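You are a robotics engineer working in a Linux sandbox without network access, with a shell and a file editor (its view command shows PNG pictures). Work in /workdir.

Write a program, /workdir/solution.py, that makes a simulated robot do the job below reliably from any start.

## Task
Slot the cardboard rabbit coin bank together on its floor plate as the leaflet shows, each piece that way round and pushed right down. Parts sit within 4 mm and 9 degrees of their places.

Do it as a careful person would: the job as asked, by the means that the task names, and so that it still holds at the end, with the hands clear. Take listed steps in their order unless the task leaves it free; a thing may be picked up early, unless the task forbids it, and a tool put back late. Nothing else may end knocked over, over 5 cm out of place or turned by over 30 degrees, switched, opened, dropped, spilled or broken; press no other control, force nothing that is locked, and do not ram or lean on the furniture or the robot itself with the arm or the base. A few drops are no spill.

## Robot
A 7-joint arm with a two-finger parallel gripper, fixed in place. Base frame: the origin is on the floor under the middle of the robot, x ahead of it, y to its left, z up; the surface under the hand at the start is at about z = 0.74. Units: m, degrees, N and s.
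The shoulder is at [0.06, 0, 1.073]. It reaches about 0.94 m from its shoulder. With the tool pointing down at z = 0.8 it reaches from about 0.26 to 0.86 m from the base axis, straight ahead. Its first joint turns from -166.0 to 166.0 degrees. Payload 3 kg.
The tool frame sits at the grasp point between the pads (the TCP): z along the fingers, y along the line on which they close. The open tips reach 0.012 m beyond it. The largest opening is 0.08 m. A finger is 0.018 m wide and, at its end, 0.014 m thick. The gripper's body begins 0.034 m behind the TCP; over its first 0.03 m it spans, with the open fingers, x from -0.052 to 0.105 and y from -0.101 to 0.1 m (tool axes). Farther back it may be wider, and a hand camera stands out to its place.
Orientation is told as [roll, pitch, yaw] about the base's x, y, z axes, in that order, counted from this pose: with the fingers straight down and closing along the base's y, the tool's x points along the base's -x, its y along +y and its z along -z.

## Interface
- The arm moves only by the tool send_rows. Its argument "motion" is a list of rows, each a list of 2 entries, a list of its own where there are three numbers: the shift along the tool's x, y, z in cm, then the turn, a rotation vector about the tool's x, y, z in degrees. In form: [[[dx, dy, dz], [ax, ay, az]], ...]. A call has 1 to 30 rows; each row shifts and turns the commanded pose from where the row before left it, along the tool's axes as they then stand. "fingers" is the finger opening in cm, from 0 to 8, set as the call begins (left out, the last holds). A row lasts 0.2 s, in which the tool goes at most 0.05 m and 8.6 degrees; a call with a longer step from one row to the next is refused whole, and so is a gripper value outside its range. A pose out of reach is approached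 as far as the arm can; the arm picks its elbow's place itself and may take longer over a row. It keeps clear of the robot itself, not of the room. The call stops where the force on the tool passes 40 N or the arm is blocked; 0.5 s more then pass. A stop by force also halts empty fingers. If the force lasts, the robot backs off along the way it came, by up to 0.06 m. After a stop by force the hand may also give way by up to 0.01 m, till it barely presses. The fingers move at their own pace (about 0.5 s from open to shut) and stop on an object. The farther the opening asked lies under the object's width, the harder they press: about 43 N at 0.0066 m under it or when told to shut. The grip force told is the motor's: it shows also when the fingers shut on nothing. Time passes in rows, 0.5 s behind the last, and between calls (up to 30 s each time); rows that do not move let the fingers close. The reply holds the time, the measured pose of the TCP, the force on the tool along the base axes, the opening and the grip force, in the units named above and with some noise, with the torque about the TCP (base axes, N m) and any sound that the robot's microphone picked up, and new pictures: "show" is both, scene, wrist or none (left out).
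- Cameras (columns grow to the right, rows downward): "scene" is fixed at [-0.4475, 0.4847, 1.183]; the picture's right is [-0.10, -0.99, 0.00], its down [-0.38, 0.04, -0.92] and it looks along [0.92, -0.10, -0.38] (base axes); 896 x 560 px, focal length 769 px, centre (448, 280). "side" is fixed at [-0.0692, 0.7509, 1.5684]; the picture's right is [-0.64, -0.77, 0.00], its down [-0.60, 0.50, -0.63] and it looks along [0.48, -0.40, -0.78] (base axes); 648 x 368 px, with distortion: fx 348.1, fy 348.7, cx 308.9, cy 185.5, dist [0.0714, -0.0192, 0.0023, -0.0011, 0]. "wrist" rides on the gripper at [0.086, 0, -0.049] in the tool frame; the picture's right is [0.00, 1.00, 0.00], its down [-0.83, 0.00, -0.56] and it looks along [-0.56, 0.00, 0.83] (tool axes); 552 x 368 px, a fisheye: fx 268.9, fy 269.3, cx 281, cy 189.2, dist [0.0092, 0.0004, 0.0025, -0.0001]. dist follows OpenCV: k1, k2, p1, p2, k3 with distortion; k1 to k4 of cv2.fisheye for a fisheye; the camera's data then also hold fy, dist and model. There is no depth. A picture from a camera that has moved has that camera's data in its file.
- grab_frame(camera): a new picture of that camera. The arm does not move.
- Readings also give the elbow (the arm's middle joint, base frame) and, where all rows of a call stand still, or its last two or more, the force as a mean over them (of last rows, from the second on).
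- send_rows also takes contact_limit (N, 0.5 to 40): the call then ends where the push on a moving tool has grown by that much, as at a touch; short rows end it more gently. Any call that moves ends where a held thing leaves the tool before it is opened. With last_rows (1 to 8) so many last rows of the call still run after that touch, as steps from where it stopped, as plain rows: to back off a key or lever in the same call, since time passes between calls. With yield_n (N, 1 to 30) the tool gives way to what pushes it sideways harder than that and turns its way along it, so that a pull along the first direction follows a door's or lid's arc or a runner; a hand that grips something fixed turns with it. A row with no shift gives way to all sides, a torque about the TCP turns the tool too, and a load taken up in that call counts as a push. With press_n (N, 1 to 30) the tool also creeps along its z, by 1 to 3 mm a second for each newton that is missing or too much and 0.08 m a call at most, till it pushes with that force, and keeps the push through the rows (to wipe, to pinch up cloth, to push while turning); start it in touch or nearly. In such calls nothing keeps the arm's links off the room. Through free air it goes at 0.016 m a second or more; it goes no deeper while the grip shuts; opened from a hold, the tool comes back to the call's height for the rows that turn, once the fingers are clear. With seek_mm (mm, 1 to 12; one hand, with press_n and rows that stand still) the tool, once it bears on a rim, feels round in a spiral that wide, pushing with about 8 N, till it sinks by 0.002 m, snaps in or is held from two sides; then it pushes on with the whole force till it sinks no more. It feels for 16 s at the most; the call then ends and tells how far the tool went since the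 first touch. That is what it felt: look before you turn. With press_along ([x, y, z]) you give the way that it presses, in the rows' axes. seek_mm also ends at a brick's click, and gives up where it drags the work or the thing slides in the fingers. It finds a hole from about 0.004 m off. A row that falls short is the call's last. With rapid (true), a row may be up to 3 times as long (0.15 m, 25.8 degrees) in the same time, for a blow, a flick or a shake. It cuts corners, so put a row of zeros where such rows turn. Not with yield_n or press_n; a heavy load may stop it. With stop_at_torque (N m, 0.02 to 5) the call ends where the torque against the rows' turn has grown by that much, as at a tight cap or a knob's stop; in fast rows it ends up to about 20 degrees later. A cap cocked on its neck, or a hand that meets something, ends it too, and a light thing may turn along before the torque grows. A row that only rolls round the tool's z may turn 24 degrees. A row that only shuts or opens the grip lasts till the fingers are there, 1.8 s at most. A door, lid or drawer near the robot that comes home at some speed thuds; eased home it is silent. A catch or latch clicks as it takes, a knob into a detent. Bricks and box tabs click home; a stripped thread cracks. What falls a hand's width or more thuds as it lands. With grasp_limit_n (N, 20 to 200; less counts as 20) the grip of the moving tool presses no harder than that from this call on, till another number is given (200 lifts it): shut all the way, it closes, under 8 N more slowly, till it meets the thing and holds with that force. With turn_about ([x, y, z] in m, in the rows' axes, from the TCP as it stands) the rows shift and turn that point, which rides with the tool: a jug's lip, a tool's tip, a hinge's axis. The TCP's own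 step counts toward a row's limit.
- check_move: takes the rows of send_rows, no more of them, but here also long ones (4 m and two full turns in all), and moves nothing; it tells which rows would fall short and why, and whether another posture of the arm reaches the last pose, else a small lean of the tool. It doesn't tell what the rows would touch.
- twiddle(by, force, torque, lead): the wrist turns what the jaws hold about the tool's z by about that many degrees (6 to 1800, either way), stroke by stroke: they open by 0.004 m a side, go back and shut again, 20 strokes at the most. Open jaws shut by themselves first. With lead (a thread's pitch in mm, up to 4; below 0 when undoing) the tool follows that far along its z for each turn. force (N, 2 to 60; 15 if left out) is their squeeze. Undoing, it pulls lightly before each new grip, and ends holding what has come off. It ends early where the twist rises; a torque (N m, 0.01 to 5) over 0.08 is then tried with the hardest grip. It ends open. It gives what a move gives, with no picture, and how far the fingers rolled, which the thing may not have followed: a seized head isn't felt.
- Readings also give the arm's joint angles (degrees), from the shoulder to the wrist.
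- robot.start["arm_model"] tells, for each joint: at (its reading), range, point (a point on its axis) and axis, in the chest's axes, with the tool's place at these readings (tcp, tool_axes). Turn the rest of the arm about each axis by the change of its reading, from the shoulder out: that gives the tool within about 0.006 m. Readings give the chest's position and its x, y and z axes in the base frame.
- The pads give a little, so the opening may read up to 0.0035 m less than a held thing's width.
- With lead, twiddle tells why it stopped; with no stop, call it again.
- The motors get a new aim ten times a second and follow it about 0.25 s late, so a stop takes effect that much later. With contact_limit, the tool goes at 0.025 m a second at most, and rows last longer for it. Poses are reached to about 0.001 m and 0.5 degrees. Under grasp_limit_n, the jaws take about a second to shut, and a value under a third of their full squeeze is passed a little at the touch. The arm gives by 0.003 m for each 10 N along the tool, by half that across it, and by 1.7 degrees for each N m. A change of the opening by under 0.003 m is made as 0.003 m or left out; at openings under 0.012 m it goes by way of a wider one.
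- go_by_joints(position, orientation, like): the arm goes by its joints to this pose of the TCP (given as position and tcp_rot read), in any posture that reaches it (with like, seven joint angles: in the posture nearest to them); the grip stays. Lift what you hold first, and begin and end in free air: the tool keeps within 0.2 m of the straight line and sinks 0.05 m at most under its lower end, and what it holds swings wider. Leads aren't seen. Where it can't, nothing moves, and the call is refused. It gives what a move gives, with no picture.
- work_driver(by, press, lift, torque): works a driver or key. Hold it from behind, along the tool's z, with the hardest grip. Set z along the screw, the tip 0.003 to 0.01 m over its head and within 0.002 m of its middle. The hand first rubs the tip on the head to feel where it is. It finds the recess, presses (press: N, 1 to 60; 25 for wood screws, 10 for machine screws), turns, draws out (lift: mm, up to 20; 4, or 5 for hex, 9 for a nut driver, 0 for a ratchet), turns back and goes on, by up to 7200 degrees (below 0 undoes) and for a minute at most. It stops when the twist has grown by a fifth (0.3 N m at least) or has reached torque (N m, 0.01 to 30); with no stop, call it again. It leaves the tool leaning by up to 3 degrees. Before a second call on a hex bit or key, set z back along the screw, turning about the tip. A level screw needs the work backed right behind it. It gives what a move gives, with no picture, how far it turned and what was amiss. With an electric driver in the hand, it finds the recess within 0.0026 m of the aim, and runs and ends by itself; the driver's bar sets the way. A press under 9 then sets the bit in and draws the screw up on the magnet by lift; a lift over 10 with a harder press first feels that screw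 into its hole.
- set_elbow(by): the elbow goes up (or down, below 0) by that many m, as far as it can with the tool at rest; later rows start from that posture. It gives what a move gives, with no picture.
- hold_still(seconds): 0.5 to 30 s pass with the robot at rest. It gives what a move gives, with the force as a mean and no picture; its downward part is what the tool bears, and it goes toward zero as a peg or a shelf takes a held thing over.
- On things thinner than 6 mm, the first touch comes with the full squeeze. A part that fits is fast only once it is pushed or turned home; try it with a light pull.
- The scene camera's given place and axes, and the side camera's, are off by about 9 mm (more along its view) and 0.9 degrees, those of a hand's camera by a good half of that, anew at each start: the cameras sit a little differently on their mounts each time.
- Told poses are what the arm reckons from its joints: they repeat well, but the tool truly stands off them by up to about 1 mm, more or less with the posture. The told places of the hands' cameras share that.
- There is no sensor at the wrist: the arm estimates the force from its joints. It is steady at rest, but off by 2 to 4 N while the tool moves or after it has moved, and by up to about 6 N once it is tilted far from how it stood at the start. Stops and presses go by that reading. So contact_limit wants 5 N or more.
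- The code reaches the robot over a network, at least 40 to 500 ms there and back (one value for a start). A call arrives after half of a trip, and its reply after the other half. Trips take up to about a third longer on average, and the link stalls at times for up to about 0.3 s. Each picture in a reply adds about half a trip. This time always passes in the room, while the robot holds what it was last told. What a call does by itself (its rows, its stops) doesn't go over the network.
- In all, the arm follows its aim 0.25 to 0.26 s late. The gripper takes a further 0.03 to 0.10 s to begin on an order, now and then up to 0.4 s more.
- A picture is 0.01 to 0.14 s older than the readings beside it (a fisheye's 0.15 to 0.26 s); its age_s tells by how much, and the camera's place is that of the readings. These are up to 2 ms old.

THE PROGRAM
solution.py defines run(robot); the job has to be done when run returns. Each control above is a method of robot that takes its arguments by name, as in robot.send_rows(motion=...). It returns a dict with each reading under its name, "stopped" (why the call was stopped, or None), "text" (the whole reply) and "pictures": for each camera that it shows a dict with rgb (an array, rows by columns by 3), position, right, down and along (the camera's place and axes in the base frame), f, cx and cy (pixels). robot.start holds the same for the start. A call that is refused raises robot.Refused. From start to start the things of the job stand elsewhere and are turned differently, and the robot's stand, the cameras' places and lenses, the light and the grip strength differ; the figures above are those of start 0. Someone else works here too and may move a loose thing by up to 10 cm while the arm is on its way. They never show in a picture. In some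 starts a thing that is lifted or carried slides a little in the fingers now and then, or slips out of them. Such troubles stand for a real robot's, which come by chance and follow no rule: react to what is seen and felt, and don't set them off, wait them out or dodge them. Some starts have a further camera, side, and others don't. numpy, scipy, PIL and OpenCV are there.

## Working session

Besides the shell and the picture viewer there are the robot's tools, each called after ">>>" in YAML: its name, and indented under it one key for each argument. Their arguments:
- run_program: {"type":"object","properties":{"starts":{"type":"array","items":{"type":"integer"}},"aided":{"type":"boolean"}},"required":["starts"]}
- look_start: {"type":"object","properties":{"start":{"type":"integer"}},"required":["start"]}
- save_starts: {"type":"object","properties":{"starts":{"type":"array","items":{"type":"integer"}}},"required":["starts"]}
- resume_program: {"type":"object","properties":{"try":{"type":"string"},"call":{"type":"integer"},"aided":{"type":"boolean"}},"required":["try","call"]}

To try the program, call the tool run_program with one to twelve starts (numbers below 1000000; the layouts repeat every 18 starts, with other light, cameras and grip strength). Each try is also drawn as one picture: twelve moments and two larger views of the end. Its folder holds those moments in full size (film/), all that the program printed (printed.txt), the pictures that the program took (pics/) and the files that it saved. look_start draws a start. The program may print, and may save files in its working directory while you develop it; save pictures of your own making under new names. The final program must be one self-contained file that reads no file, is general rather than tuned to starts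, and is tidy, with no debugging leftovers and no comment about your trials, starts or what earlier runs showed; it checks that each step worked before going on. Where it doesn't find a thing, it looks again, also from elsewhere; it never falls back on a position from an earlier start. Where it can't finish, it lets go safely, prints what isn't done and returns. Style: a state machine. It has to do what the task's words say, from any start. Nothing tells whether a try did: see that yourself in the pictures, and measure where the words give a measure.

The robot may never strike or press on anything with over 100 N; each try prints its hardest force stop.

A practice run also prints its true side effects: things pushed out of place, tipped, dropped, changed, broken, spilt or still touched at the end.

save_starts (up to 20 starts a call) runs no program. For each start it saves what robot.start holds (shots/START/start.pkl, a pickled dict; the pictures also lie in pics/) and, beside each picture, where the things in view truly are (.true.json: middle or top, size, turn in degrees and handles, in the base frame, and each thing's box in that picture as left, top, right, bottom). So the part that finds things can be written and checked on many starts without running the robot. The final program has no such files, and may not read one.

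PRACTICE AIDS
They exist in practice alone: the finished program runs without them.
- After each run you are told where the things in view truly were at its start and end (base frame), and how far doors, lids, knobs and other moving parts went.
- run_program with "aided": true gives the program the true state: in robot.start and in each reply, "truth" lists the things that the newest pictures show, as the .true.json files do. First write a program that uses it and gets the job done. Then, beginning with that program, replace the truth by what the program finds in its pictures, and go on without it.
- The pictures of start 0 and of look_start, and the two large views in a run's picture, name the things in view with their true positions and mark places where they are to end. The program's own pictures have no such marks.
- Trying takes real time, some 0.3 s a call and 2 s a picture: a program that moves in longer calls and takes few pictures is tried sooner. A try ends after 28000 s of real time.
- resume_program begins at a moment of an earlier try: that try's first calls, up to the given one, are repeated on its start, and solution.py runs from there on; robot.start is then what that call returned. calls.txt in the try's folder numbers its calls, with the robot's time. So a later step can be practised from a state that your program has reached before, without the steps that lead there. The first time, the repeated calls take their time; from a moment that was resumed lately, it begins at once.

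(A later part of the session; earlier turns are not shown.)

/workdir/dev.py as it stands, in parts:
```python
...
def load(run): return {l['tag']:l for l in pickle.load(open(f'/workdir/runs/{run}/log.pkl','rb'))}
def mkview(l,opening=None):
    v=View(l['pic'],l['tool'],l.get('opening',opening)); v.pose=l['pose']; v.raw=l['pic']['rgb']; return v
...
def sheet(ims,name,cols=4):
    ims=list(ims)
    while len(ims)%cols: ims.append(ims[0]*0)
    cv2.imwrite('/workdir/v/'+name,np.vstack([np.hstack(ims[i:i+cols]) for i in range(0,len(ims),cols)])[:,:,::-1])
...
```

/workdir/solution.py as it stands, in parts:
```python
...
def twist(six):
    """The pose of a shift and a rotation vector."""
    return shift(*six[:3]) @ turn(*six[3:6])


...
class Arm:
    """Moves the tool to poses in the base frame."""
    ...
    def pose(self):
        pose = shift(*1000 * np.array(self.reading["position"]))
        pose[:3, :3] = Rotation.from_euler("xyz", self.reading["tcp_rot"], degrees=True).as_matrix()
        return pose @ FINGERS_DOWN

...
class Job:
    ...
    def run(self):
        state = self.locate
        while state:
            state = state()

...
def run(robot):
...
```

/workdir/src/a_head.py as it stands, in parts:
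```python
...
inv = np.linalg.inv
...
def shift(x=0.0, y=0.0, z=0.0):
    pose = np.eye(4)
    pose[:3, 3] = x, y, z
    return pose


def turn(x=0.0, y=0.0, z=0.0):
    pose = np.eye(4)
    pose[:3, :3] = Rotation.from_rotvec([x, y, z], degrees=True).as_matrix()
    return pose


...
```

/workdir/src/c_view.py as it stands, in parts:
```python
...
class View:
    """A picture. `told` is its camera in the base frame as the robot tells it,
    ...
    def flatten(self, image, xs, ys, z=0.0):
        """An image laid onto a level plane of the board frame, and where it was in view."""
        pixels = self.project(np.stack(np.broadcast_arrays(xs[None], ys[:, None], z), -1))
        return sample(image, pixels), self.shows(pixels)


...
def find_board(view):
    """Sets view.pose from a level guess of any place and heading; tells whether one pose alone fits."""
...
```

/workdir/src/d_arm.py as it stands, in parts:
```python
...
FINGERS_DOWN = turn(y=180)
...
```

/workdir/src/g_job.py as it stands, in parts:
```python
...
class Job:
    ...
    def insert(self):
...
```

>>> run_program:
  starts: [6]
  aided: true

```text
start 6: the program ran to its end; ended at 219 s after 152 calls; force stops 0; side effects: none; picture: runs/008_start6/film.png
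truly, at the start (base frame, m): rabbit flank middle [0.447, 0.632, 0.789], turned -45.0 degrees; rabbit flank middle [0.344, 0.735, 0.789], turned -45.0 degrees; rabbit chest middle [0.705, 0.374, 0.804], turned -45.0 degrees; rabbit rump middle [0.804, 0.275, 0.797], turned -45.0 degrees; hind foot middle [0.291, 0.448, 0.763], turned -45.0 degrees; hind foot middle [0.221, 0.519, 0.763], turned -45.0 degrees; rabbit tail middle [0.348, 0.505, 0.771], turned -45.0 degrees; front paw middle [0.518, 0.222, 0.768], turned -45.0 degrees; front paw middle [0.581, 0.158, 0.768], turned -45.0 degrees; rabbit carrot middle [0.256, 0.597, 0.763], turned -45.0 degrees; rabbit muzzle middle [0.394, 0.572, 0.788], turned -45.0 degrees; rabbit face middle [0.305, 0.66, 0.783], turned -45.0 degrees; whisker piece middle [0.666, 0.187, 0.765], turned -45.0 degrees; rabbit ear middle [0.648, 0.318, 0.793], turned -45.0 degrees; rabbit ear middle [0.708, 0.257, 0.793], turned -45.0 degrees; slotted rabbit back middle [0.578, 0.275, 0.759], turned -45.0 degrees
truly, at the end (base frame, m): rabbit flank middle [0.447, 0.632, 0.789], turned -45.0 degrees; rabbit flank middle [0.344, 0.735, 0.789], turned -45.0 degrees; rabbit chest middle [0.705, 0.374, 0.804], turned -45.0 degrees; rabbit rump middle [0.804, 0.275, 0.797], turned -45.0 degrees; hind foot middle [0.291, 0.448, 0.763], turned -45.0 degrees; hind foot middle [0.221, 0.519, 0.763], turned -45.0 degrees; rabbit tail middle [0.348, 0.505, 0.771], turned -45.0 degrees; front paw middle [0.518, 0.222, 0.768], turned -45.0 degrees; front paw middle [0.581, 0.158, 0.768], turned -45.0 degrees; rabbit carrot middle [0.256, 0.597, 0.763], turned -45.0 degrees; rabbit muzzle middle [0.394, 0.572, 0.788], turned -45.0 degrees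; rabbit face middle [0.305, 0.66, 0.783], turned -45.0 degrees; whisker piece middle [0.666, 0.187, 0.765], turned -45.0 degrees; rabbit ear middle [0.648, 0.318, 0.793], turned -45.0 degrees; rabbit ear middle [0.708, 0.257, 0.793], turned -45.0 degrees; slotted rabbit back middle [0.578, 0.275, 0.759], turned -45.0 degrees
"time_s: 213.9\nposition: [0.4555, 0.4712, 0.87]\ntcp_rot: [0.1, 0.0, 134.7]\nwrist_force: [-0.9, -1.1, -0.1]\nwrist_torque: [0.06, -0.01, 0.08]\ngripper_width: 0.0799\ngrasp_force: 0.0\njoint angles: [34.0, 28.1, 16.6, 112.7, -11.8, 41.0, -77.0]\nelbow: [0.228, 0.142, 1.315]\njoints allow a turn about the tool's z of: [240.0, -160.0]\nchest position: [0.0001, 0.0001, 1.073]\nchest axes: [[1.0, 0.0, 0.0], [0.0, 1.0, 0.0], [0.0, 0.0, 1.0]]"
{'stopped': None, 'time_s': 213.9, 'position': [0.4555, 0.4712, 0.87], 'tcp_rot': [0.1, 0.0, 134.7], 'wrist_force': [-0.9, -1.1, -0.1], 'wrist_torque': [0.06, -0.01, 0.08], 'gripper_width': 0.0799, 'grasp_force': 0.0, 'joint angles': [34.0, 28.1, 16.6, 112.7, -11.8, 41.0, -77.0], 'elbow': [0.228, 0.142, 1.315], "joints allow a turn about the tool's z of": [240.0, -160.0], 'chest position': [0.0001, 0.0001, 1.073], 'chest axes': [[1.0, 0.0, 0.0], [0.0, 1.0, 0.0], [0.0, 0.0, 1.0]]}
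"time_s: 217.2\nposition: [0.377, 0.7328, 0.9785]\ntcp_rot: [0.1, -0.1, 134.7]\nwrist_force: [-0.6, -1.0, -0.1]\nwrist_torque: [0.12, -0.1, -0.02]\ngripper_width: 0.0799\ngrasp_force: 0.1\njoint angles: [62.3, 66.5, 15.2, 27.3, -13.8, 87.0, -65.5]\nelbow: [0.1899, 0.2951, 1.1259]\nout of reach, approached as far as the arm can: row 1 (row 1: the arm is stretched; short by 0.017 m and 0.0 degrees)\njoints allow a turn about the tool's z of: [190.0, -140.0]\nchest position: [0.0001, 0.0001, 1.073]\nchest axes: [[1.0, 0.0, 0.0], [0.0, 1.0, 0.0], [0.0, 0.0, 1.0]]" None [-309.27   91.55  246.39]
" -0.01]\ngripper_width: 0.0799\ngrasp_force: 0.0\njoint angles: [62.4, 66.5, 15.2, 27.4, -13.9, 87.0, -65.4]\nelbow: [0.1899, 0.2951, 1.1259]\njoints allow a turn about the tool's z of: [190.0, -140.0]\nchest position: [0.0001, 0.0001, 1.073]\nchest axes: [[1.0, 0.0, 0.0], [0.0, 1.0, 0.0], [0.0, 0.0, 1.0]]" [-309.55   91.27  246.39]
".01]\ngripper_width: 0.0799\ngrasp_force: 0.1\njoint angles: [56.4, 48.9, 16.5, 59.7, -13.0, 73.2, -63.3]\nelbow: [0.2012, 0.2549, 1.221]\njoints allow a turn about the tool's z of: [190.0, -150.0]\nchest position: [0.0001, 0.0, 1.073]\nchest axes: [[1.0, 0.0, 0.0], [0.0, 1.0, 0.0001], [0.0, -0.0001, 1.0]]" [-290.39   65.99  245.98]
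```

```bash
cd /workdir && python - <<'EOF'
from dev import *
L=pickle.load(open('runs/008_start6/log.pkl','rb')); t0=0
P=L[0][1]
for tag,c,h,F,q,t in L:
    e=h[:3,3]-c[:3,3]; r=Rotation.from_matrix(h[:3,:3]@c[:3,:3].T).as_rotvec(degrees=True)
    Fb=turn(z=45)[:3,:3]@F
    print(tag.ljust(24),'cmd',(c[:3,3]-P[:3,3]).round(1) if 'hyst' in tag else '','err',e.round(1),'rot',r.round(1),'F',Fb.round(1),round(t-t0,1)); t0=t
EOF
```

```text
arrive                   cmd  err [-0.3 -0.1 -0.2] rot [ 0.  -0.3 -0.1] F [-0.3 -3.   1.3] 5.6
settle                   cmd  err [-0.3 -0.2 -0.1] rot [ 0.  -0.3 -0.1] F [-0.1 -3.1  1.4] 0.9
settle                   cmd  err [-0.4 -0.2 -0.1] rot [ 0.  -0.3 -0.1] F [-0.3 -3.1  1.3] 0.8
settle                   cmd  err [-0.3 -0.2 -0.1] rot [ 0.  -0.3 -0.1] F [-0.3 -3.1  1.3] 0.9
hyst0                    cmd [0.4 0.  0. ] err [0.5 0.  0.1] rot [ 0.  -0.3 -0.1] F [-0.6 -3.2  0.6] 0.8
hyst0                    cmd [0.8 0.  0. ] err [-0.   0.   0.2] rot [ 0.  -0.3 -0.1] F [-0.6 -3.3  0.4] 0.9
hyst0                    cmd [1.2 0.  0. ] err [-0.4  0.   0.2] rot [ 0.  -0.3 -0.1] F [-0.8 -3.2  0.6] 0.8
hyst0                    cmd [1.6 0.  0. ] err [ 0.   0.6 -0.1] rot [ 0.  -0.3 -0.1] F [-1.1 -3.   0.3] 0.9
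hyst0                    cmd [2. 0. 0.] err [-0.5  0.7  0. ] rot [ 0.  -0.3 -0.1] F [-1.1 -3.   0.2] 0.8
hyst0                    cmd [1.6 0.  0. ] err [-0.1  0.7  0. ] rot [ 0.  -0.3 -0.1] F [-1.1 -3.1  0.1] 0.9
hyst0                    cmd [1.2 0.  0. ] err [-0.6  0.2  0. ] rot [ 0.  -0.3 -0.1] F [-1.1 -3.   0.1] 0.8
hyst0                    cmd [0.8 0.  0. ] err [-0.2  0.2  0. ] rot [ 0.  -0.3 -0.1] F [-0.9 -3.   0.1] 0.9
hyst0                    cmd [0.4 0.  0. ] err [0.2 0.2 0. ] rot [ 0.  -0.3 -0.1] F [-0.9 -3.2 -0.1] 0.8
hyst0                    cmd [0. 0. 0.] err [-0.3 -0.3 -0.2] rot [ 0.  -0.3 -0.1] F [-0.9 -3.   0.9] 1.0
hyst0                    cmd [-0.4  0.   0. ] err [ 0.1 -0.3 -0.2] rot [ 0.  -0.3 -0.1] F [-0.6 -2.9  0.9] 0.8
hyst0                    cmd [-0.8  0.   0. ] err [ 0.   0.6 -0.2] rot [-0.1 -0.3 -0.1] F [-0.8 -3.   0.4] 0.9
hyst0                    cmd [-1.2  0.   0. ] err [-0.4  0.1  0. ] rot [ 0.  -0.3 -0.1] F [-0.6 -2.8  0.6] 0.8
hyst0                    cmd [-0.8  0.   0. ] err [0.2 0.6 0.1] rot [ 0.  -0.3 -0.1] F [-0.8 -2.7  0.7] 0.9
hyst0                    cmd [-0.4  0.   0. ] err [-0.4  0.6  0.2] rot [ 0.  -0.3 -0.1] F [-0.6 -2.8  0.6] 0.8
hyst0                    cmd [0. 0. 0.] err [-0.8  0.6  0.2] rot [ 0.  -0.3 -0.1] F [-0.6 -2.8  0.7] 0.9
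hyst1                    cmd [0.  0.4 0. ] err [-0.8  0.2  0.2] rot [ 0.  -0.3 -0.1] F [-0.8 -2.6  0.7] 0.8
hyst1                    cmd [0.  0.8 0. ] err [ 0.6  0.2 -0.1] rot [ 0.  -0.3 -0.1] F [-1.4 -3.   0.8] 0.9
hyst1                    cmd [0.  1.2 0. ] err [ 0.5 -0.2 -0.1] rot [ 0.  -0.3 -0.1] F [-1.5 -3.   0.7] 0.8
hyst1                    cmd [0.  1.6 0. ] err [-0.1  0.3  0. ] rot [-0.1 -0.3 -0.1] F [-0.9 -2.3  0.5] 0.8
hyst1                    cmd [0. 2. 0.] err [-0.  -0.1  0.2] rot [ 0.  -0.3 -0.1] F [-0.8 -2.3  0.4] 0.9
hyst1                    cmd [0.  1.6 0. ] err [-0.   0.3  0.2] rot [ 0.  -0.3 -0.1] F [-0.6 -2.5  0.4] 0.8
hyst1                    cmd [0.  1.2 0. ] err [-0.   0.7  0.1] rot [ 0.  -0.3 -0.1] F [-0.8 -2.3  0.5] 0.9
hyst1                    cmd [0.  0.8 0. ] err [ 0.1  0.4 -0.1] rot [ 0.  -0.3 -0.1] F [-1.7 -2.   0.6] 0.8
hyst1                    cmd [0.  0.4 0. ] err [-0.2  0.7 -0.2] rot [ 0.  -0.3 -0.1] F [-1.5 -1.9  0.6] 0.9
hyst1                    cmd [0. 0. 0.] err [0.5 0.4 0. ] rot [ 0.  -0.3 -0.1] F [-1.  -2.1  1.4] 0.8
hyst1                    cmd [ 0.  -0.4  0. ] err [-0.4  0.5 -0.1] rot [ 0.  -0.3 -0.1] F [-0.5 -2.2  0.9] 0.8
hyst1                    cmd [ 0.  -0.8  0. ] err [-0.4  1.  -0.1] rot [ 0.  -0.3 -0.1] F [-0.4 -2.   1. ] 0.9
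hyst1                    cmd [ 0.  -1.2  0. ] err [0.1 0.3 0.2] rot [ 0.  -0.3 -0.1] F [-1.2 -2.5  0.7] 0.8
hyst1                    cmd [ 0.  -0.8  0. ] err [ 0.1 -0.2 -0.1] rot [ 0.  -0.3 -0.1] F [-1.3 -2.4  0.6] 0.9
hyst1                    cmd [ 0.  -0.4  0. ] err [-0.6  0.1 -0.4] rot [-0.1 -0.3 -0.1] F [-1.  -2.   0.4] 0.8
hyst1                    cmd [0. 0. 0.] err [-0.4 -0.2 -0.1] rot [ 0.  -0.3 -0.1] F [-1.  -2.   0.4] 0.9
hyst2                    cmd [0.  0.  0.4] err [-0.4 -0.2 -0.5] rot [ 0.  -0.3 -0.1] F [-1.1 -1.9  0.4] 0.8
hyst2                    cmd [0.  0.  0.8] err [-0.4  0.   0.2] rot [ 0.  -0.2 -0.1] F [-0.8 -1.4 -0.1] 0.9
hyst2                    cmd [0.  0.  1.2] err [-0.3 -0.1 -0.4] rot [ 0.  -0.3 -0.1] F [-0.9 -1.5  0.1] 0.8
hyst2                    cmd [0.  0.  1.6] err [-0.3 -0.1 -0.7] rot [ 0.  -0.3 -0.1] F [-0.8 -1.6 -0.1] 0.9
hyst2                    cmd [0. 0. 2.] err [-0.3 -0.1  0.1] rot [ 0.  -0.2 -0.1] F [-0.6 -1.8 -0.3] 0.8
hyst2                    cmd [0.  0.  1.6] err [-0.3 -0.1  0.3] rot [ 0.  -0.3 -0.1] F [-0.5 -1.8 -0.3] 0.8
hyst2                    cmd [0.  0.  1.2] err [-0.4 -0.1 -0.4] rot [ 0.  -0.3 -0.1] F [-0.4 -2.3  0.3] 0.9
hyst2                    cmd [0.  0.  0.8] err [-0.5  0.   0.1] rot [ 0.  -0.3 -0.1] F [-0.3 -2.4  0.2] 0.8
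hyst2                    cmd [0.  0.  0.4] err [-0.1 -0.1 -0.7] rot [ 0.  -0.3 -0.1] F [ 0.1 -1.8  0.4] 0.9
hyst2                    cmd [0. 0. 0.] err [-0.2  0.  -0.1] rot [ 0.  -0.3 -0.1] F [ 0.2 -1.8  0.6] 0.8
hyst2                    cmd [ 0.   0.  -0.4] err [-0.2  0.   0.3] rot [ 0.  -0.3 -0.1] F [ 0.1 -1.7  0.2] 0.9
hyst2                    cmd [ 0.   0.  -0.8] err [-0.4 -0.2 -0.6] rot [ 0.  -0.3 -0.1] F [-0.1 -1.8  0. ] 0.8
hyst2                    cmd [ 0.   0.  -1.2] err [-0.5 -0.1  0. ] rot [ 0.  -0.3 -0.1] F [-0.1 -1.8  0. ] 0.8
hyst2                    cmd [ 0.   0.  -0.8] err [-0.5 -0.1 -0.4] rot [ 0.  -0.3 -0.1] F [-0.1 -1.9  0. ] 0.9
hyst2                    cmd [ 0.   0.  -0.4] err [-0.4 -0.2 -0.8] rot [ 0.  -0.3 -0.1] F [-0.1 -1.7  0. ] 0.8
hyst2                    cmd [0. 0. 0.] err [-0.2  0.   0.1] rot [ 0.  -0.3 -0.1] F [-0.4 -2.2  0. ] 0.9
far foot plain arrive    cmd  err [-0.   0.4  0. ] rot [ 0.1 -0.1 -0. ] F [-0.2 -2.6  1. ] 2.6
far foot plain still     cmd  err [0.1 0.2 0. ] rot [ 0.  -0.1 -0.1] F [-0.1 -2.7  0.6] 0.9
far foot plain 6         cmd  err [-0.2  0.2 -0.4] rot [ 0.  -0.1 -0.1] F [ 0.1 -3.4  0.8] 1.2
far foot plain 12        cmd  err [-0.1  0.3  0.2] rot [ 0.  -0.1 -0.1] F [ 0.1 -2.8  0.1] 1.3
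far foot plain 18        cmd  err [-0.1  0.2 -0.2] rot [ 0.  -0.1 -0.1] F [-0.5 -2.8  0.4] 1.2
far foot spiral arrive   cmd  err [-0.4  0.3 -0.6] rot [ 0.  -0.1 -0.1] F [ 0.1 -2.5 -0.2] 2.8
far foot spiral still    cmd  err [-0.2  0.3 -0.3] rot [ 0.  -0.1 -0.1] F [ 0.4 -2.8 -0.4] 0.9
far foot spiral spiral   cmd  err [-0.3  0.2 -0.1] rot [ 0.  -0.1 -0.1] F [ 1.1 -3.3  0.1] 3.2
far foot spiral 6        cmd  err [-0.6  0.1 -0.2] rot [ 0.  -0.1 -0.1] F [ 1.5 -3.   0.5] 1.3
far foot spiral 12       cmd  err [-0.4  0.2 -0.3] rot [ 0.  -0.1 -0.1] F [-0.5 -2.2  1. ] 1.2
far foot spiral 18       cmd  err [-0.7  0.2  0.5] rot [ 0.  -0.1 -0.1] F [-0.6 -2.9  0.7] 1.3
far foot wiggle arrive   cmd  err [0.3 0.2 0.2] rot [ 0.  -0.1 -0.1] F [ 0.1 -3.5 -0.5] 3.0
far foot wiggle still    cmd  err [0.3 0.1 0.1] rot [ 0.  -0.1 -0.1] F [-0.1 -3.6 -0.2] 0.8
far foot wiggle 6        cmd  err [0.1 0.9 0.4] rot [ 0.  -0.1 -0.1] F [ 0.1 -1.8 -0.6] 2.2
far foot wiggle 12       cmd  err [0.2 0.3 0.5] rot [ 0.  -0.1 -0.1] F [ 1.2 -2.5  0.5] 2.3
far foot wiggle 18       cmd  err [-0.1  0.   1.2] rot [ 0.  -0.1 -0.1] F [ 0.3 -2.8 -0.6] 2.2
far foot plain arrive    cmd  err [-0.6  0.1  0.9] rot [ 0.  -0.1 -0.1] F [-0.1 -3.7 -0.1] 2.9
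far foot plain still     cmd  err [-0.4  0.   0.8] rot [ 0.  -0.1 -0.1] F [-0.3 -3.7 -0.1] 0.8
far foot plain 6         cmd  err [-0.4  0.2  0.4] rot [ 0.  -0.1 -0.1] F [ 0.1 -2.5  0.5] 1.3
far foot plain 12        cmd  err [-0.1 -0.1  0.5] rot [ 0.  -0.1 -0.1] F [-0.5 -2.6 -0.7] 1.2
far foot plain 18        cmd  err [-0.3 -0.   1. ] rot [ 0.  -0.1 -0.1] F [ 0.  -2.8  0.8] 1.2
far foot spiral arrive   cmd  err [-0.2  0.3  0.2] rot [ 0.  -0.1 -0.1] F [ 0.6 -3.1  1. ] 2.9
far foot spiral still    cmd  err [-0.3  0.4  0.5] rot [ 0.  -0.1 -0.1] F [ 0.7 -3.1  1. ] 0.8
far foot spiral spiral   cmd  err [-0.3  0.4  0.7] rot [ 0.  -0.1 -0.1] F [ 1.1 -3.7 -0.5] 3.3
far foot spiral 6        cmd  err [-0.2  0.3  0.7] rot [ 0.  -0.1 -0.1] F [ 1.1 -2.5 -0.2] 1.2
far foot spiral 12       cmd  err [-0.2  0.4  0.8] rot [ 0.  -0.1 -0.1] F [ 0.6 -1.8  0.3] 1.3
far foot spiral 18       cmd  err [-0.3  0.4  0.4] rot [ 0.  -0.1 -0.1] F [ 0.8 -1.7 -0.5] 1.2
far foot wiggle arrive   cmd  err [0.1 0.2 1.3] rot [ 0.1 -0.1 -0. ] F [-0.3 -2.1  0.1] 2.8
far foot wiggle still    cmd  err [ 0.1 -0.   1.1] rot [ 0.  -0.1 -0.1] F [-0.1 -2.3  0. ] 0.9
far foot wiggle 6        cmd  err [-0.4  0.3  1. ] rot [ 0.  -0.1 -0.1] F [-0.1 -2.9 -0.3] 2.2
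far foot wiggle 12       cmd  err [-0.6  0.8  1.6] rot [ 0.  -0.1 -0.1] F [-0.4 -2.8 -0.1] 2.3
far foot wiggle 18       cmd  err [-0.7  0.5  1.9] rot [ 0.  -0.1 -0.1] F [ 0.5 -3.   0.4] 2.4
chest plain arrive       cmd  err [ 0.2 -0.5  1.5] rot [ 0.  -0.2 -0.1] F [ 0.1 -0.8  0.1] 4.3
chest plain still        cmd  err [-0.2  0.2  1.6] rot [ 0.  -0.1  0.1] F [-0.6 -1.3 -0.8] 0.8
chest plain 6            cmd  err [-0.3  0.4  1.3] rot [ 0.  -0.1  0.1] F [ 0.1 -1.2  0.3] 1.3
chest plain 12           cmd  err [-0.5  0.4  1.2] rot [-0.1 -0.1  0.1] F [-0.2 -2.3  0.7] 1.2
chest plain 18           cmd  err [-0.2  0.4  2.1] rot [ 0.  -0.1  0.1] F [-0.5 -1.3 -0.1] 1.3
chest spiral arrive      cmd  err [0.2 0.5 1. ] rot [ 0.  -0.3  0. ] F [ 1.6 -1.5  0.4] 1.6
chest spiral still       cmd  err [-0.1  0.5  1.1] rot [ 0.  -0.1  0.1] F [ 1.8 -1.4  0.7] 0.8
chest spiral spiral      cmd  err [-0.4  0.1  1.6] rot [ 0.  -0.1  0.1] F [ 1.5 -1.6 -0.2] 3.3
chest spiral 6           cmd  err [-0.5  0.4  1.2] rot [ 0.  -0.1  0.1] F [ 0.3 -1.  -0.1] 1.2
chest spiral 12          cmd  err [-0.4  0.1  1.6] rot [-0.1 -0.1  0.1] F [ 0.1 -1.2 -0.2] 1.3
chest spiral 18          cmd  err [-0.4  0.   1.1] rot [ 0.  -0.1  0.1] F [ 0.6 -1.1 -0.1] 1.2
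chest wiggle arrive      cmd  err [0.3 0.3 1.8] rot [ 0.  -0.3  0. ] F [ 0.8 -2.4 -0.2] 1.7
chest wiggle still       cmd  err [-0.1  0.2  1.7] rot [ 0.  -0.1  0.1] F [ 0.9 -2.5 -0.1] 0.8
chest wiggle 6           cmd  err [-0.2  0.6  0.9] rot [ 0.  -0.1  0.1] F [ 0.6 -2.1  0.6] 2.2
chest wiggle 12          cmd  err [0.1 0.3 0.5] rot [ 0.  -0.1  0.1] F [-1.  -1.4  0.2] 2.3
chest wiggle 18          cmd  err [-0.3 -0.3  0.2] rot [ 0.  -0.1  0.1] F [ 0.1 -1.1 -0.7] 2.2
chest plain arrive       cmd  err [-1.1 -0.2  0.4] rot [0.  0.  0.2] F [ 0.7 -1.4 -0.4] 1.7
chest plain still        cmd  err [-0.4 -0.1  0.3] rot [ 0.  -0.1  0. ] F [ 1.2 -1.1  0.1] 0.8
chest plain 6            cmd  err [-0.3  0.   0.1] rot [ 0.  -0.1  0.1] F [ 1.8 -1.1 -0.4] 1.3
chest plain 12           cmd  err [-0.5  0.1  0.4] rot [-0.1 -0.1  0.1] F [ 0.8 -1.4 -0.1] 1.2
chest plain 18           cmd  err [-0.4  0.2  0.3] rot [ 0.  -0.1  0.1] F [ 0.7 -0.7 -0.6] 1.2
chest spiral arrive      cmd  err [-0.2  0.4  0.6] rot [ 0.  -0.1  0.1] F [ 0.4 -0.9  0.9] 1.8
chest spiral still       cmd  err [-0.3  0.4  0.5] rot [ 0.  -0.1  0.1] F [ 0.4 -1.1  1.1] 0.9
chest spiral spiral      cmd  err [-0.3 -0.1  0.3] rot [ 0.  -0.1  0.1] F [ 0.8 -0.4  0.2] 3.2
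chest spiral 6           cmd  err [-0.5 -0.1  0.3] rot [ 0.  -0.1  0.1] F [ 1.1 -0.4  1.3] 1.3
chest spiral 12          cmd  err [-0.4 -0.4  0.7] rot [-0.1 -0.1  0.1] F [ 0.1 -0.6  0.5] 1.2
chest spiral 18          cmd  err [-0.6  0.3  0.3] rot [ 0.  -0.1  0.1] F [-0.3 -1.8  1.3] 1.3
chest wiggle arrive      cmd  err [-0.6  0.1  0.2] rot [0.  0.  0.1] F [-0.1 -2.1 -0.6] 1.6
chest wiggle still       cmd  err [-0.   0.4  0.5] rot [ 0.  -0.1  0. ] F [-0.1 -1.5 -0.6] 0.8
chest wiggle 6           cmd  err [-0.7  0.3 -0.1] rot [ 0.  -0.1  0.1] F [ 0.4 -1.3 -0.4] 2.3
chest wiggle 12          cmd  err [ 0.1  0.  -0.3] rot [ 0.  -0.1  0.1] F [ 0.4 -1.1 -0.3] 2.2
chest wiggle 18          cmd  err [-0.   0.1 -0.8] rot [ 0.  -0.1  0.1] F [ 0.  -1.7  0. ] 2.3
near paw plain arrive    cmd  err [-0.7 -0.3 -1. ] rot [ 0.1 -0.2  0.1] F [ 1.1 -1.8  0.9] 4.0
near paw plain still     cmd  err [-0.6 -0.4 -0.9] rot [ 0.1 -0.2  0.1] F [ 1.1 -1.8  0.8] 0.9
near paw plain 6         cmd  err [-0.5 -0.4 -0.7] rot [ 0.1 -0.2  0.1] F [ 0.1 -1.3  1.1] 1.2
near paw plain 12        cmd  err [-0.4 -0.2 -1.3] rot [ 0.1 -0.2  0.1] F [ 0.  -2.1  0.4] 1.3
near paw plain 18        cmd  err [-0.3 -0.3 -1. ] rot [ 0.1 -0.2  0.1] F [ 0.4 -2.6  1.2] 1.2
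near paw spiral arrive   cmd  err [-0.2  0.  -1. ] rot [ 0.1 -0.2  0.1] F [ 0.3 -0.8  0.1] 2.2
near paw spiral still    cmd  err [-0.1 -0.2 -0.9] rot [ 0.1 -0.2  0.1] F [ 0.6 -1.1 -0.1] 0.9
near paw spiral spiral   cmd  err [ 0.2 -0.1 -0.8] rot [ 0.1 -0.2  0.1] F [ 0.9 -1.3  0.1] 3.2
near paw spiral 6        cmd  err [-0.   0.1 -1. ] rot [ 0.1 -0.2  0.1] F [ 0.8 -0.9  1.5] 1.3
near paw spiral 12       cmd  err [-0.1  0.1 -0.6] rot [ 0.1 -0.2  0.1] F [ 0.5 -1.5  2.1] 1.2
near paw spiral 18       cmd  err [-0.2  0.3 -0.8] rot [ 0.1 -0.2  0.1] F [ 0.6 -0.9  1.7] 1.3
near paw wiggle arrive   cmd  err [-0.5 -0.1 -0.5] rot [ 0.1 -0.2  0.1] F [ 0.3 -1.7  0.3] 2.4
near paw wiggle still    cmd  err [-0.4  0.3 -1.3] rot [ 0.1 -0.2  0.1] F [ 0.4 -1.5  0.2] 0.8
near paw wiggle 6        cmd  err [-0.2  0.1 -1.2] rot [ 0.1 -0.2  0.1] F [-0.5 -0.8  0.4] 2.3
near paw wiggle 12       cmd  err [-0.1  0.2 -1.5] rot [ 0.1 -0.2  0.1] F [-0.4 -1.2  0.2] 2.2
near paw wiggle 18       cmd  err [-0.2  0.2 -1.9] rot [ 0.1 -0.2  0.1] F [-0.5 -1.8  0.7] 2.2
near paw plain arrive    cmd  err [-0.4 -0.4 -1.7] rot [ 0.1 -0.2  0.1] F [ 0.4 -2.1  1. ] 2.3
near paw plain still     cmd  err [-0.3 -0.4 -1.8] rot [ 0.1 -0.2  0.1] F [ 0.4 -1.5  0.8] 0.8
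near paw plain 6         cmd  err [-0.3 -0.3 -2.4] rot [ 0.1 -0.2  0.1] F [-0.2 -1.5  1.9] 1.3
near paw plain 12        cmd  err [-0.2  0.2 -2.7] rot [ 0.1 -0.2  0.1] F [ 0.  -0.7  0.4] 1.2
near paw plain 18        cmd  err [-0.5  0.3 -2.1] rot [ 0.1 -0.2  0.1] F [ 0.  -0.3 -0.1] 1.3
near paw spiral arrive   cmd  err [-0.9  0.1 -1.7] rot [ 0.2 -0.2  0.1] F [ 0.8 -0.1  0.1] 2.2
near paw spiral still    cmd  err [-0.8 -0.1 -1.9] rot [ 0.1 -0.2  0.1] F [ 0.6 -0.1  0. ] 0.8
near paw spiral spiral   cmd  err [ 0.2 -0.1 -2.5] rot [ 0.1 -0.2  0.1] F [ 1.1 -0.4 -1.1] 3.3
near paw spiral 6        cmd  err [ 0.  -0.2 -2.2] rot [ 0.1 -0.2  0.1] F [ 1.1 -0.1 -0.4] 1.2
near paw spiral 12       cmd  err [ 0.   0.5 -2.1] rot [ 0.1 -0.2  0.1] F [-0.2 -0.5  0.3] 1.3
near paw spiral 18       cmd  err [-0.1  0.2 -2.4] rot [ 0.1 -0.2  0.1] F [-0.5 -1.1  0.2] 1.2
near paw wiggle arrive   cmd  err [ 0.3  0.7 -1.9] rot [0.  0.  0.1] F [0.7 0.4 0.7] 2.3
near paw wiggle still    cmd  err [-0.   0.4 -2.1] rot [-0.1  0.   0. ] F [0.8 0.1 0.2] 0.8
near paw wiggle 6        cmd  err [-0.3 -0.3 -2.9] rot [-0.1  0.   0. ] F [ 0.2 -0.1 -0.1] 2.2
near paw wiggle 12       cmd  err [-0.1  0.6 -3.1] rot [-0.1  0.   0. ] F [-0.6 -0.6  0.8] 2.3
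near paw wiggle 18       cmd  err [-0.1  0.5 -3.3] rot [-0.1  0.   0. ] F [ 0.1 -1.4 -0.1] 2.2
reach                    cmd  err [-0.2 -0.3 -2.9] rot [-0.2 -0.1  0. ] F [-0.1 -0.3 -0.7] 2.3
short                    cmd  err [ 150.7 -188.4   -3.6] rot [-0.1  0.1  0. ] F [ 0.3 -1.1 -0.1] 1.0
short2                   cmd  err [ 150.4 -188.7   -3.6] rot [-0.1  0.   0. ] F [ 0.3 -1.1 -0.1] 0.8
short3                   cmd  err [ 149.6 -189.    -4. ] rot [-0.2 -0.1 -0.1] F [ 0.5 -1.6  0.3] 1.2
```

```bash
cd /workdir && python - <<'EOF'
from dev import *
import matplotlib; matplotlib.use('Agg')
EOF
python - <<'EOF'
import sys; sys.path.insert(0,'/workdir')
from dev import *
L=pickle.load(open('/workdir/runs/008_start6/log.pkl','rb'))
st=pickle.load(open('/workdir/shots/6/start.pkl','rb'))
v=View(st['pictures']['wrist']); v.pose=shift(z=-747)@v.told; find_board(v); B=v.told@inv(v.pose)
print(st['position'],st['tcp_rot'])
for tag,c,h,F,q,t in L[:70]:
    C=B@c; H=B@h
    e=lambda M:Rotation.from_matrix((M@FINGERS_DOWN)[:3,:3]).as_euler('xyz',degrees=True).round(2)
    print(tag.ljust(22),C[:3,3].round(2),H[:3,3].round(2),e(C),e(H),q)
EOF
```

```text
[0.4034, 0.3013, 1.0401] [0.0, 0.0, 0.0]
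arrive                 [524.84 526.93 855.26] [524.6 527.1 855.1] [  0.02  30.03 134.68] [  0.   30.3 134.6] [51.7, 46.2, 4.5, 82.6, -37.6, 63.2, -58.6]
settle                 [524.84 526.93 855.26] [524.5 527.  855.2] [  0.02  30.03 134.68] [  0.   30.3 134.6] [51.7, 46.1, 4.5, 82.7, -37.6, 63.2, -58.6]
settle                 [524.84 526.93 855.26] [524.4 527.1 855.2] [  0.02  30.03 134.68] [  0.   30.3 134.6] [51.7, 46.1, 4.5, 82.7, -37.6, 63.2, -58.6]
settle                 [524.84 526.93 855.26] [524.5 527.  855.2] [  0.02  30.03 134.68] [  0.   30.3 134.6] [51.7, 46.1, 4.5, 82.7, -37.6, 63.2, -58.6]
hyst0                  [525.12 526.65 855.26] [525.5 526.3 855.4] [  0.02  30.03 134.68] [  0.   30.3 134.6] [51.6, 46.2, 4.5, 82.6, -37.6, 63.2, -58.7]
hyst0                  [525.4  526.36 855.26] [525.4 526.4 855.5] [  0.02  30.03 134.68] [  0.   30.3 134.6] [51.6, 46.2, 4.5, 82.6, -37.6, 63.2, -58.7]
hyst0                  [525.68 526.08 855.26] [525.4 526.4 855.5] [  0.02  30.03 134.68] [  0.   30.3 134.6] [51.6, 46.2, 4.5, 82.6, -37.6, 63.2, -58.7]
hyst0                  [525.96 525.79 855.26] [526.4 526.2 855.2] [  0.02  30.03 134.68] [  0.   30.3 134.6] [51.5, 46.2, 4.5, 82.5, -37.6, 63.2, -58.8]
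hyst0                  [526.24 525.51 855.26] [526.4 526.3 855.3] [  0.02  30.03 134.68] [  0.   30.3 134.6] [51.6, 46.2, 4.5, 82.5, -37.6, 63.2, -58.8]
hyst0                  [525.96 525.79 855.26] [526.4 526.3 855.3] [  0.02  30.03 134.68] [  0.   30.3 134.6] [51.6, 46.2, 4.5, 82.5, -37.6, 63.2, -58.8]
hyst0                  [525.68 526.08 855.26] [525.4 526.7 855.3] [  0.02  30.03 134.68] [  0.   30.3 134.6] [51.6, 46.2, 4.5, 82.6, -37.6, 63.2, -58.7]
hyst0                  [525.4  526.36 855.26] [525.4 526.6 855.3] [  0.02  30.03 134.68] [  0.   30.3 134.6] [51.6, 46.2, 4.5, 82.6, -37.6, 63.2, -58.7]
hyst0                  [525.12 526.65 855.26] [525.4 526.6 855.3] [  0.02  30.03 134.68] [  0.   30.3 134.6] [51.6, 46.2, 4.5, 82.6, -37.6, 63.2, -58.7]
hyst0                  [524.84 526.93 855.26] [524.4 526.9 855.1] [  0.02  30.03 134.68] [  0.   30.3 134.6] [51.7, 46.1, 4.6, 82.7, -37.6, 63.2, -58.6]
hyst0                  [524.56 527.22 855.26] [524.4 526.9 855.1] [  0.02  30.03 134.68] [  0.   30.3 134.6] [51.7, 46.1, 4.6, 82.7, -37.6, 63.2, -58.6]
hyst0                  [524.28 527.5  855.25] [524.7 527.9 855.1] [  0.02  30.03 134.68] [  0.1  30.3 134.6] [51.7, 46.3, 4.6, 82.3, -37.5, 63.3, -58.7]
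hyst0                  [524.   527.78 855.25] [523.8 528.1 855.3] [  0.02  30.03 134.68] [  0.   30.3 134.6] [51.8, 46.2, 4.6, 82.4, -37.6, 63.3, -58.6]
hyst0                  [524.28 527.5  855.25] [524.8 527.8 855.4] [  0.02  30.03 134.68] [  0.   30.3 134.6] [51.7, 46.3, 4.6, 82.3, -37.5, 63.3, -58.7]
hyst0                  [524.56 527.22 855.26] [524.7 527.9 855.5] [  0.02  30.03 134.68] [  0.   30.3 134.6] [51.7, 46.3, 4.6, 82.3, -37.5, 63.3, -58.7]
hyst0                  [524.84 526.93 855.26] [524.7 527.9 855.5] [  0.02  30.03 134.68] [  0.   30.3 134.6] [51.7, 46.3, 4.6, 82.3, -37.6, 63.3, -58.7]
hyst1                  [525.12 527.21 855.26] [524.7 527.9 855.5] [  0.02  30.03 134.68] [  0.   30.3 134.6] [51.7, 46.3, 4.6, 82.3, -37.5, 63.3, -58.7]
hyst1                  [525.41 527.49 855.26] [526.  527.2 855.2] [  0.02  30.03 134.68] [  0.   30.3 134.6] [51.6, 46.4, 4.5, 82.3, -37.5, 63.3, -58.8]
hyst1                  [525.69 527.78 855.25] [525.9 527.3 855.2] [  0.02  30.03 134.68] [  0.   30.3 134.6] [51.6, 46.4, 4.5, 82.3, -37.6, 63.3, -58.7]
hyst1                  [525.98 528.06 855.25] [526.1 528.3 855.3] [  0.02  30.03 134.68] [  0.1  30.3 134.6] [51.7, 46.6, 4.6, 81.9, -37.5, 63.5, -58.8]
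hyst1                  [526.26 528.34 855.25] [526.2 528.3 855.5] [  0.02  30.03 134.68] [  0.   30.3 134.6] [51.7, 46.5, 4.6, 82.0, -37.5, 63.4, -58.8]
hyst1                  [525.98 528.06 855.25] [526.2 528.3 855.5] [  0.02  30.03 134.68] [  0.   30.3 134.6] [51.7, 46.5, 4.6, 82.0, -37.5, 63.4, -58.8]
hyst1                  [525.69 527.78 855.25] [526.2 528.3 855.4] [  0.02  30.03 134.68] [  0.   30.3 134.6] [51.7, 46.5, 4.6, 82.0, -37.5, 63.4, -58.8]
hyst1                  [525.41 527.49 855.26] [525.7 527.7 855.2] [  0.02  30.03 134.68] [  0.   30.3 134.6] [51.6, 46.4, 4.6, 82.2, -37.6, 63.3, -58.7]
hyst1                  [525.12 527.21 855.26] [525.5 527.8 855.1] [  0.02  30.03 134.68] [  0.   30.3 134.6] [51.7, 46.4, 4.6, 82.2, -37.6, 63.3, -58.7]
hyst1                  [524.84 526.93 855.26] [525.5 526.9 855.3] [  0.02  30.03 134.68] [  0.   30.3 134.6] [51.6, 46.2, 4.5, 82.5, -37.6, 63.2, -58.7]
hyst1                  [524.55 526.65 855.26] [524.6 527.3 855.2] [  0.02  30.03 134.68] [  0.   30.3 134.6] [51.7, 46.2, 4.6, 82.6, -37.6, 63.2, -58.6]
hyst1                  [524.27 526.37 855.26] [524.7 527.3 855.2] [  0.02  30.03 134.68] [  0.   30.3 134.6] [51.7, 46.2, 4.6, 82.6, -37.6, 63.2, -58.6]
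hyst1                  [523.99 526.09 855.26] [524.3 526.2 855.5] [  0.02  30.03 134.68] [  0.   30.3 134.6] [51.6, 46.0, 4.6, 82.9, -37.6, 63.1, -58.5]
hyst1                  [524.27 526.37 855.26] [524.2 526.2 855.2] [  0.02  30.03 134.68] [  0.   30.3 134.6] [51.6, 46.0, 4.6, 82.9, -37.6, 63.1, -58.5]
hyst1                  [524.55 526.65 855.26] [524.2 527.1 854.9] [  0.02  30.03 134.68] [  0.1  30.3 134.6] [51.7, 46.2, 4.6, 82.6, -37.6, 63.2, -58.6]
hyst1                  [524.84 526.93 855.26] [524.4 527.1 855.2] [  0.02  30.03 134.68] [  0.   30.3 134.6] [51.7, 46.2, 4.6, 82.6, -37.6, 63.2, -58.6]
hyst2                  [524.84 526.93 855.66] [524.4 527.1 855.2] [  0.02  30.03 134.68] [  0.   30.3 134.6] [51.7, 46.2, 4.6, 82.6, -37.6, 63.2, -58.6]
hyst2                  [524.84 526.93 856.06] [524.6 527.2 856.3] [  0.02  30.03 134.68] [  0.   30.2 134.6] [51.6, 46.1, 4.6, 82.6, -37.6, 63.3, -58.6]
hyst2                  [524.84 526.93 856.46] [524.6 527.1 856.1] [  0.02  30.03 134.68] [  0.   30.3 134.6] [51.6, 46.1, 4.6, 82.6, -37.6, 63.3, -58.6]
hyst2                  [524.84 526.93 856.86] [524.6 527.1 856.2] [  0.02  30.03 134.68] [  0.   30.3 134.6] [51.6, 46.1, 4.6, 82.6, -37.6, 63.3, -58.6]
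hyst2                  [524.84 526.93 857.26] [524.6 527.1 857.4] [  0.02  30.03 134.68] [  0.   30.2 134.6] [51.6, 46.0, 4.6, 82.6, -37.5, 63.4, -58.7]
hyst2                  [524.84 526.93 856.86] [524.6 527.1 857.2] [  0.02  30.03 134.68] [  0.   30.3 134.6] [51.6, 46.0, 4.6, 82.6, -37.6, 63.4, -58.7]
hyst2                  [524.84 526.93 856.46] [524.5 527.2 856.1] [  0.02  30.03 134.68] [  0.   30.3 134.6] [51.6, 46.1, 4.6, 82.6, -37.6, 63.3, -58.6]
hyst2                  [524.84 526.93 856.06] [524.5 527.3 856.2] [  0.02  30.03 134.68] [  0.   30.3 134.6] [51.6, 46.1, 4.6, 82.6, -37.6, 63.3, -58.6]
hyst2                  [524.84 526.93 855.66] [524.7 527.  855. ] [  0.02  30.03 134.68] [  0.   30.3 134.6] [51.6, 46.2, 4.6, 82.6, -37.6, 63.2, -58.6]
hyst2                  [524.84 526.93 855.26] [524.7 527.1 855.2] [  0.02  30.03 134.68] [  0.   30.3 134.6] [51.6, 46.2, 4.6, 82.6, -37.6, 63.2, -58.6]
hyst2                  [524.84 526.93 854.86] [524.7 527.1 855.2] [  0.02  30.03 134.68] [  0.   30.3 134.6] [51.6, 46.2, 4.6, 82.6, -37.6, 63.2, -58.6]
hyst2                  [524.84 526.93 854.46] [524.4 527.1 853.9] [  0.02  30.03 134.68] [  0.   30.3 134.6] [51.6, 46.3, 4.6, 82.6, -37.6, 63.1, -58.6]
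hyst2                  [524.84 526.93 854.06] [524.4 527.2 854.1] [  0.02  30.03 134.68] [  0.   30.3 134.6] [51.6, 46.3, 4.6, 82.6, -37.6, 63.1, -58.6]
hyst2                  [524.84 526.93 854.46] [524.4 527.2 854.1] [  0.02  30.03 134.68] [  0.   30.3 134.6] [51.6, 46.3, 4.6, 82.6, -37.6, 63.1, -58.6]
hyst2                  [524.84 526.93 854.86] [524.4 527.1 854.1] [  0.02  30.03 134.68] [  0.   30.3 134.6] [51.6, 46.3, 4.6, 82.6, -37.6, 63.1, -58.6]
hyst2                  [524.84 526.93 855.26] [524.7 527.1 855.4] [  0.02  30.03 134.68] [  0.   30.3 134.6] [51.6, 46.2, 4.6, 82.6, -37.6, 63.2, -58.6]
far foot plain arrive  [524.84 526.93 855.26] [525.1 527.2 855.3] [  0.02  30.03 134.68] [ -0.1  30.1 134.6] [51.1, 46.2, 5.2, 82.5, -38.0, 63.2, -58.5]
far foot plain still   [524.84 526.93 855.26] [525.1 527.  855.3] [  0.02  30.03 134.68] [  0.   30.1 134.6] [51.1, 46.2, 5.2, 82.6, -38.0, 63.2, -58.5]
far foot plain 6       [524.84 526.93 849.26] [524.9 527.2 848.9] [  0.02  30.03 134.68] [  0.   30.1 134.6] [51.1, 46.8, 5.1, 82.5, -38.1, 62.8, -58.2]
far foot plain 12      [524.84 526.92 843.26] [525.  527.2 843.5] [  0.02  30.03 134.68] [  0.   30.1 134.6] [51.2, 47.3, 5.1, 82.4, -38.3, 62.4, -58.0]
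far foot plain 18      [524.84 526.92 837.26] [524.9 527.1 837.1] [  0.02  30.03 134.68] [  0.   30.1 134.6] [51.2, 48.0, 5.0, 82.2, -38.4, 62.0, -57.7]
far foot spiral arrive [524.84 526.93 855.26] [524.8 527.4 854.7] [  0.02  30.03 134.68] [  0.   30.1 134.6] [50.7, 46.3, 5.8, 82.5, -38.4, 63.4, -58.3]
far foot spiral still  [524.84 526.93 855.26] [524.9 527.3 855. ] [  0.02  30.03 134.68] [  0.   30.1 134.6] [50.6, 46.3, 5.8, 82.6, -38.4, 63.4, -58.3]
far foot spiral spiral [524.84 526.93 855.26] [524.8 527.3 855.2] [  0.02  30.03 134.68] [  0.   30.1 134.6] [50.6, 46.2, 5.9, 82.6, -38.5, 63.4, -58.3]
far foot spiral 6      [524.84 526.93 849.26] [524.5 527.4 849.1] [  0.02  30.03 134.68] [  0.   30.1 134.6] [50.7, 46.8, 5.8, 82.5, -38.6, 63.0, -58.0]
far foot spiral 12     [524.84 526.92 843.26] [524.7 527.3 843. ] [  0.02  30.03 134.68] [  0.   30.1 134.6] [50.7, 47.4, 5.7, 82.3, -38.8, 62.6, -57.7]
far foot spiral 18     [524.84 526.92 837.26] [524.5 527.5 837.8] [  0.02  30.03 134.68] [  0.   30.1 134.6] [50.7, 47.9, 5.6, 82.2, -38.9, 62.3, -57.5]
far foot wiggle arrive [524.84 526.93 855.26] [525.2 526.9 855.5] [  0.02  30.03 134.68] [  0.   30.1 134.6] [51.4, 46.1, 4.7, 82.7, -37.7, 63.0, -58.7]
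far foot wiggle still  [524.84 526.93 855.26] [525.1 526.8 855.4] [  0.02  30.03 134.68] [  0.   30.1 134.6] [51.4, 46.1, 4.8, 82.7, -37.6, 63.0, -58.7]
far foot wiggle 6      [524.84 526.93 849.26] [525.6 527.5 849.7] [  0.02  30.03 134.68] [  0.   30.1 134.6] [51.5, 46.8, 4.7, 82.4, -37.8, 62.7, -58.5]
far foot wiggle 12     [524.84 526.92 843.26] [525.2 527.  843.8] [  0.02  30.03 134.68] [  0.   30.1 134.6] [51.5, 47.3, 4.6, 82.4, -37.9, 62.3, -58.1]
far foot wiggle 18     [524.84 526.92 837.26] [524.8 527.  838.5] [  0.02  30.03 134.68] [  0.   30.1 134.6] [51.5, 47.8, 4.6, 82.4, -38.1, 61.9, -57.9]
far foot plain arrive  [524.84 526.93 855.26] [524.5 527.4 856.2] [  0.02  30.03 134.68] [  0.   30.1 134.6] [51.0, 46.1, 5.4, 82.6, -38.1, 63.4, -58.4]
far foot plain still   [524.84 526.93 855.26] [524.6 527.2 856.1] [  0.02  30.03 134.68] [  0.   30.1 134.6] [50.9, 46.1, 5.4, 82.7, -38.1, 63.3, -58.5]Traceback (most recent call last):
  File "<stdin>", line 2, in <module>
ModuleNotFoundError: No module named 'matplotlib'
```

```bash
cd /workdir && mkdir -p tmp && cd tmp && cat > t.py <<'EOF'
import sys; sys.path.insert(0,'/workdir')
import solution as S, pickle, numpy as np
from scipy.spatial.transform import Rotation
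real=pickle.load(open('/workdir/runs/008_start6/log.pkl','rb'))
class F:
    def __init__(s,a,b):
        s.start=pickle.load(open('/workdir/shots/6/start.pkl','rb')); s.pose=S.Arm(s).pose; s.a=a; s.b=b
    def send_rows(s,motion,**o):
        for d,a in motion: s.pose=s.pose@S.twist(np.r_[10*np.round(d,s.a),np.round(a,s.b)])
        return dict(s.start,position=(s.pose[:3,3]/1000).tolist(),tcp_rot=Rotation.from_matrix((s.pose@S.FINGERS_DOWN)[:3,:3]).as_euler('xyz',degrees=True).tolist(),text='',stopped=None)
import io,contextlib
for a,b in((6,6),(2,6),(2,2),(2,1),(3,1),(3,2)):
    with contextlib.redirect_stdout(io.StringIO()): S.run(F(a,b))
    sim=pickle.load(open('log.pkl','rb'))
    e=np.array([np.r_[r[2][:3,3]-s[2][:3,3],Rotation.from_matrix(r[2][:3,:3]@s[2][:3,:3].T).as_rotvec(degrees=True)] for r,s in zip(real[:-3],sim)])
    print(a,b,'mean',e.mean(0).round(2),'sd',e.std(0).round(2),'max',abs(e).max(0).round(1))
EOF
python t.py
```

```text
6 6 mean [-0.23  0.14 -0.11  0.03 -0.15  0.01] sd [0.29 0.3  1.06 0.05 0.1  0.1 ] max [1.1 1.  3.3 0.2 0.3 0.2]
2 6 mean [ 0.   -0.09  0.07  0.03 -0.15  0.01] sd [0.29 0.3  0.27 0.05 0.1  0.1 ] max [0.8 0.7 0.7 0.2 0.3 0.2]
2 2 mean [-0.04 -0.08  0.09  0.03 -0.15 -0.  ] sd [0.29 0.3  0.27 0.05 0.09 0.09] max [0.8 0.7 0.7 0.2 0.3 0.2]
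2 1 mean [-0.22  0.63  0.86  0.34  0.1  -0.1 ] sd [0.31 0.37 0.36 0.05 0.13 0.1 ] max [0.9 1.6 3.1 0.5 0.4 0.2]
3 1 mean [-0.47  0.86  0.67  0.34  0.1  -0.1 ] sd [0.31 0.37 1.09 0.05 0.13 0.1 ] max [1.3 1.8 2.8 0.5 0.4 0.2]
3 2 mean [-0.29  0.15 -0.09  0.03 -0.15 -0.  ] sd [0.29 0.3  1.06 0.05 0.09 0.09] max [1.1 1.  3.3 0.2 0.3 0.2]
```

```bash
cd /workdir && python - <<'EOF'
from dev import *
L=load('007_start4')
ims=[]
for t,z in (('-1 calibrate1',8),('-1 calibrate2',8),('-1 draw_nearer1',8)):
    v=mkview(L[t]); xs=np.arange(-120,120,.4); ys=np.arange(130,-100,-.4)
    im=np.uint8(np.clip(v.flatten(v.rgb,xs,ys,z)[0],0,255)).copy()
    for x in range(-100,101,20): cv2.line(im,(int((x+120)/.4),0),(int((x+120)/.4),12),(255,255,0)); cv2.putText(im,str(x),(int((x+120)/.4)-10,26),0,.4,(255,255,0))
    for y in range(-80,121,20): cv2.line(im,(0,int((130-y)/.4)),(12,int((130-y)/.4)),(255,255,0)); cv2.putText(im,str(y),(14,int((130-y)/.4)+4),0,.4,(255,255,0))
    ims.append(im)
sheet(ims,'a.png',3)
sheet([L[t]['pic']['rgb'] for t in ('-1 survey0','-1 survey1','-1 survey2','-1 survey3')],'b.png',2)
EOF
```

```text
(no output)
```

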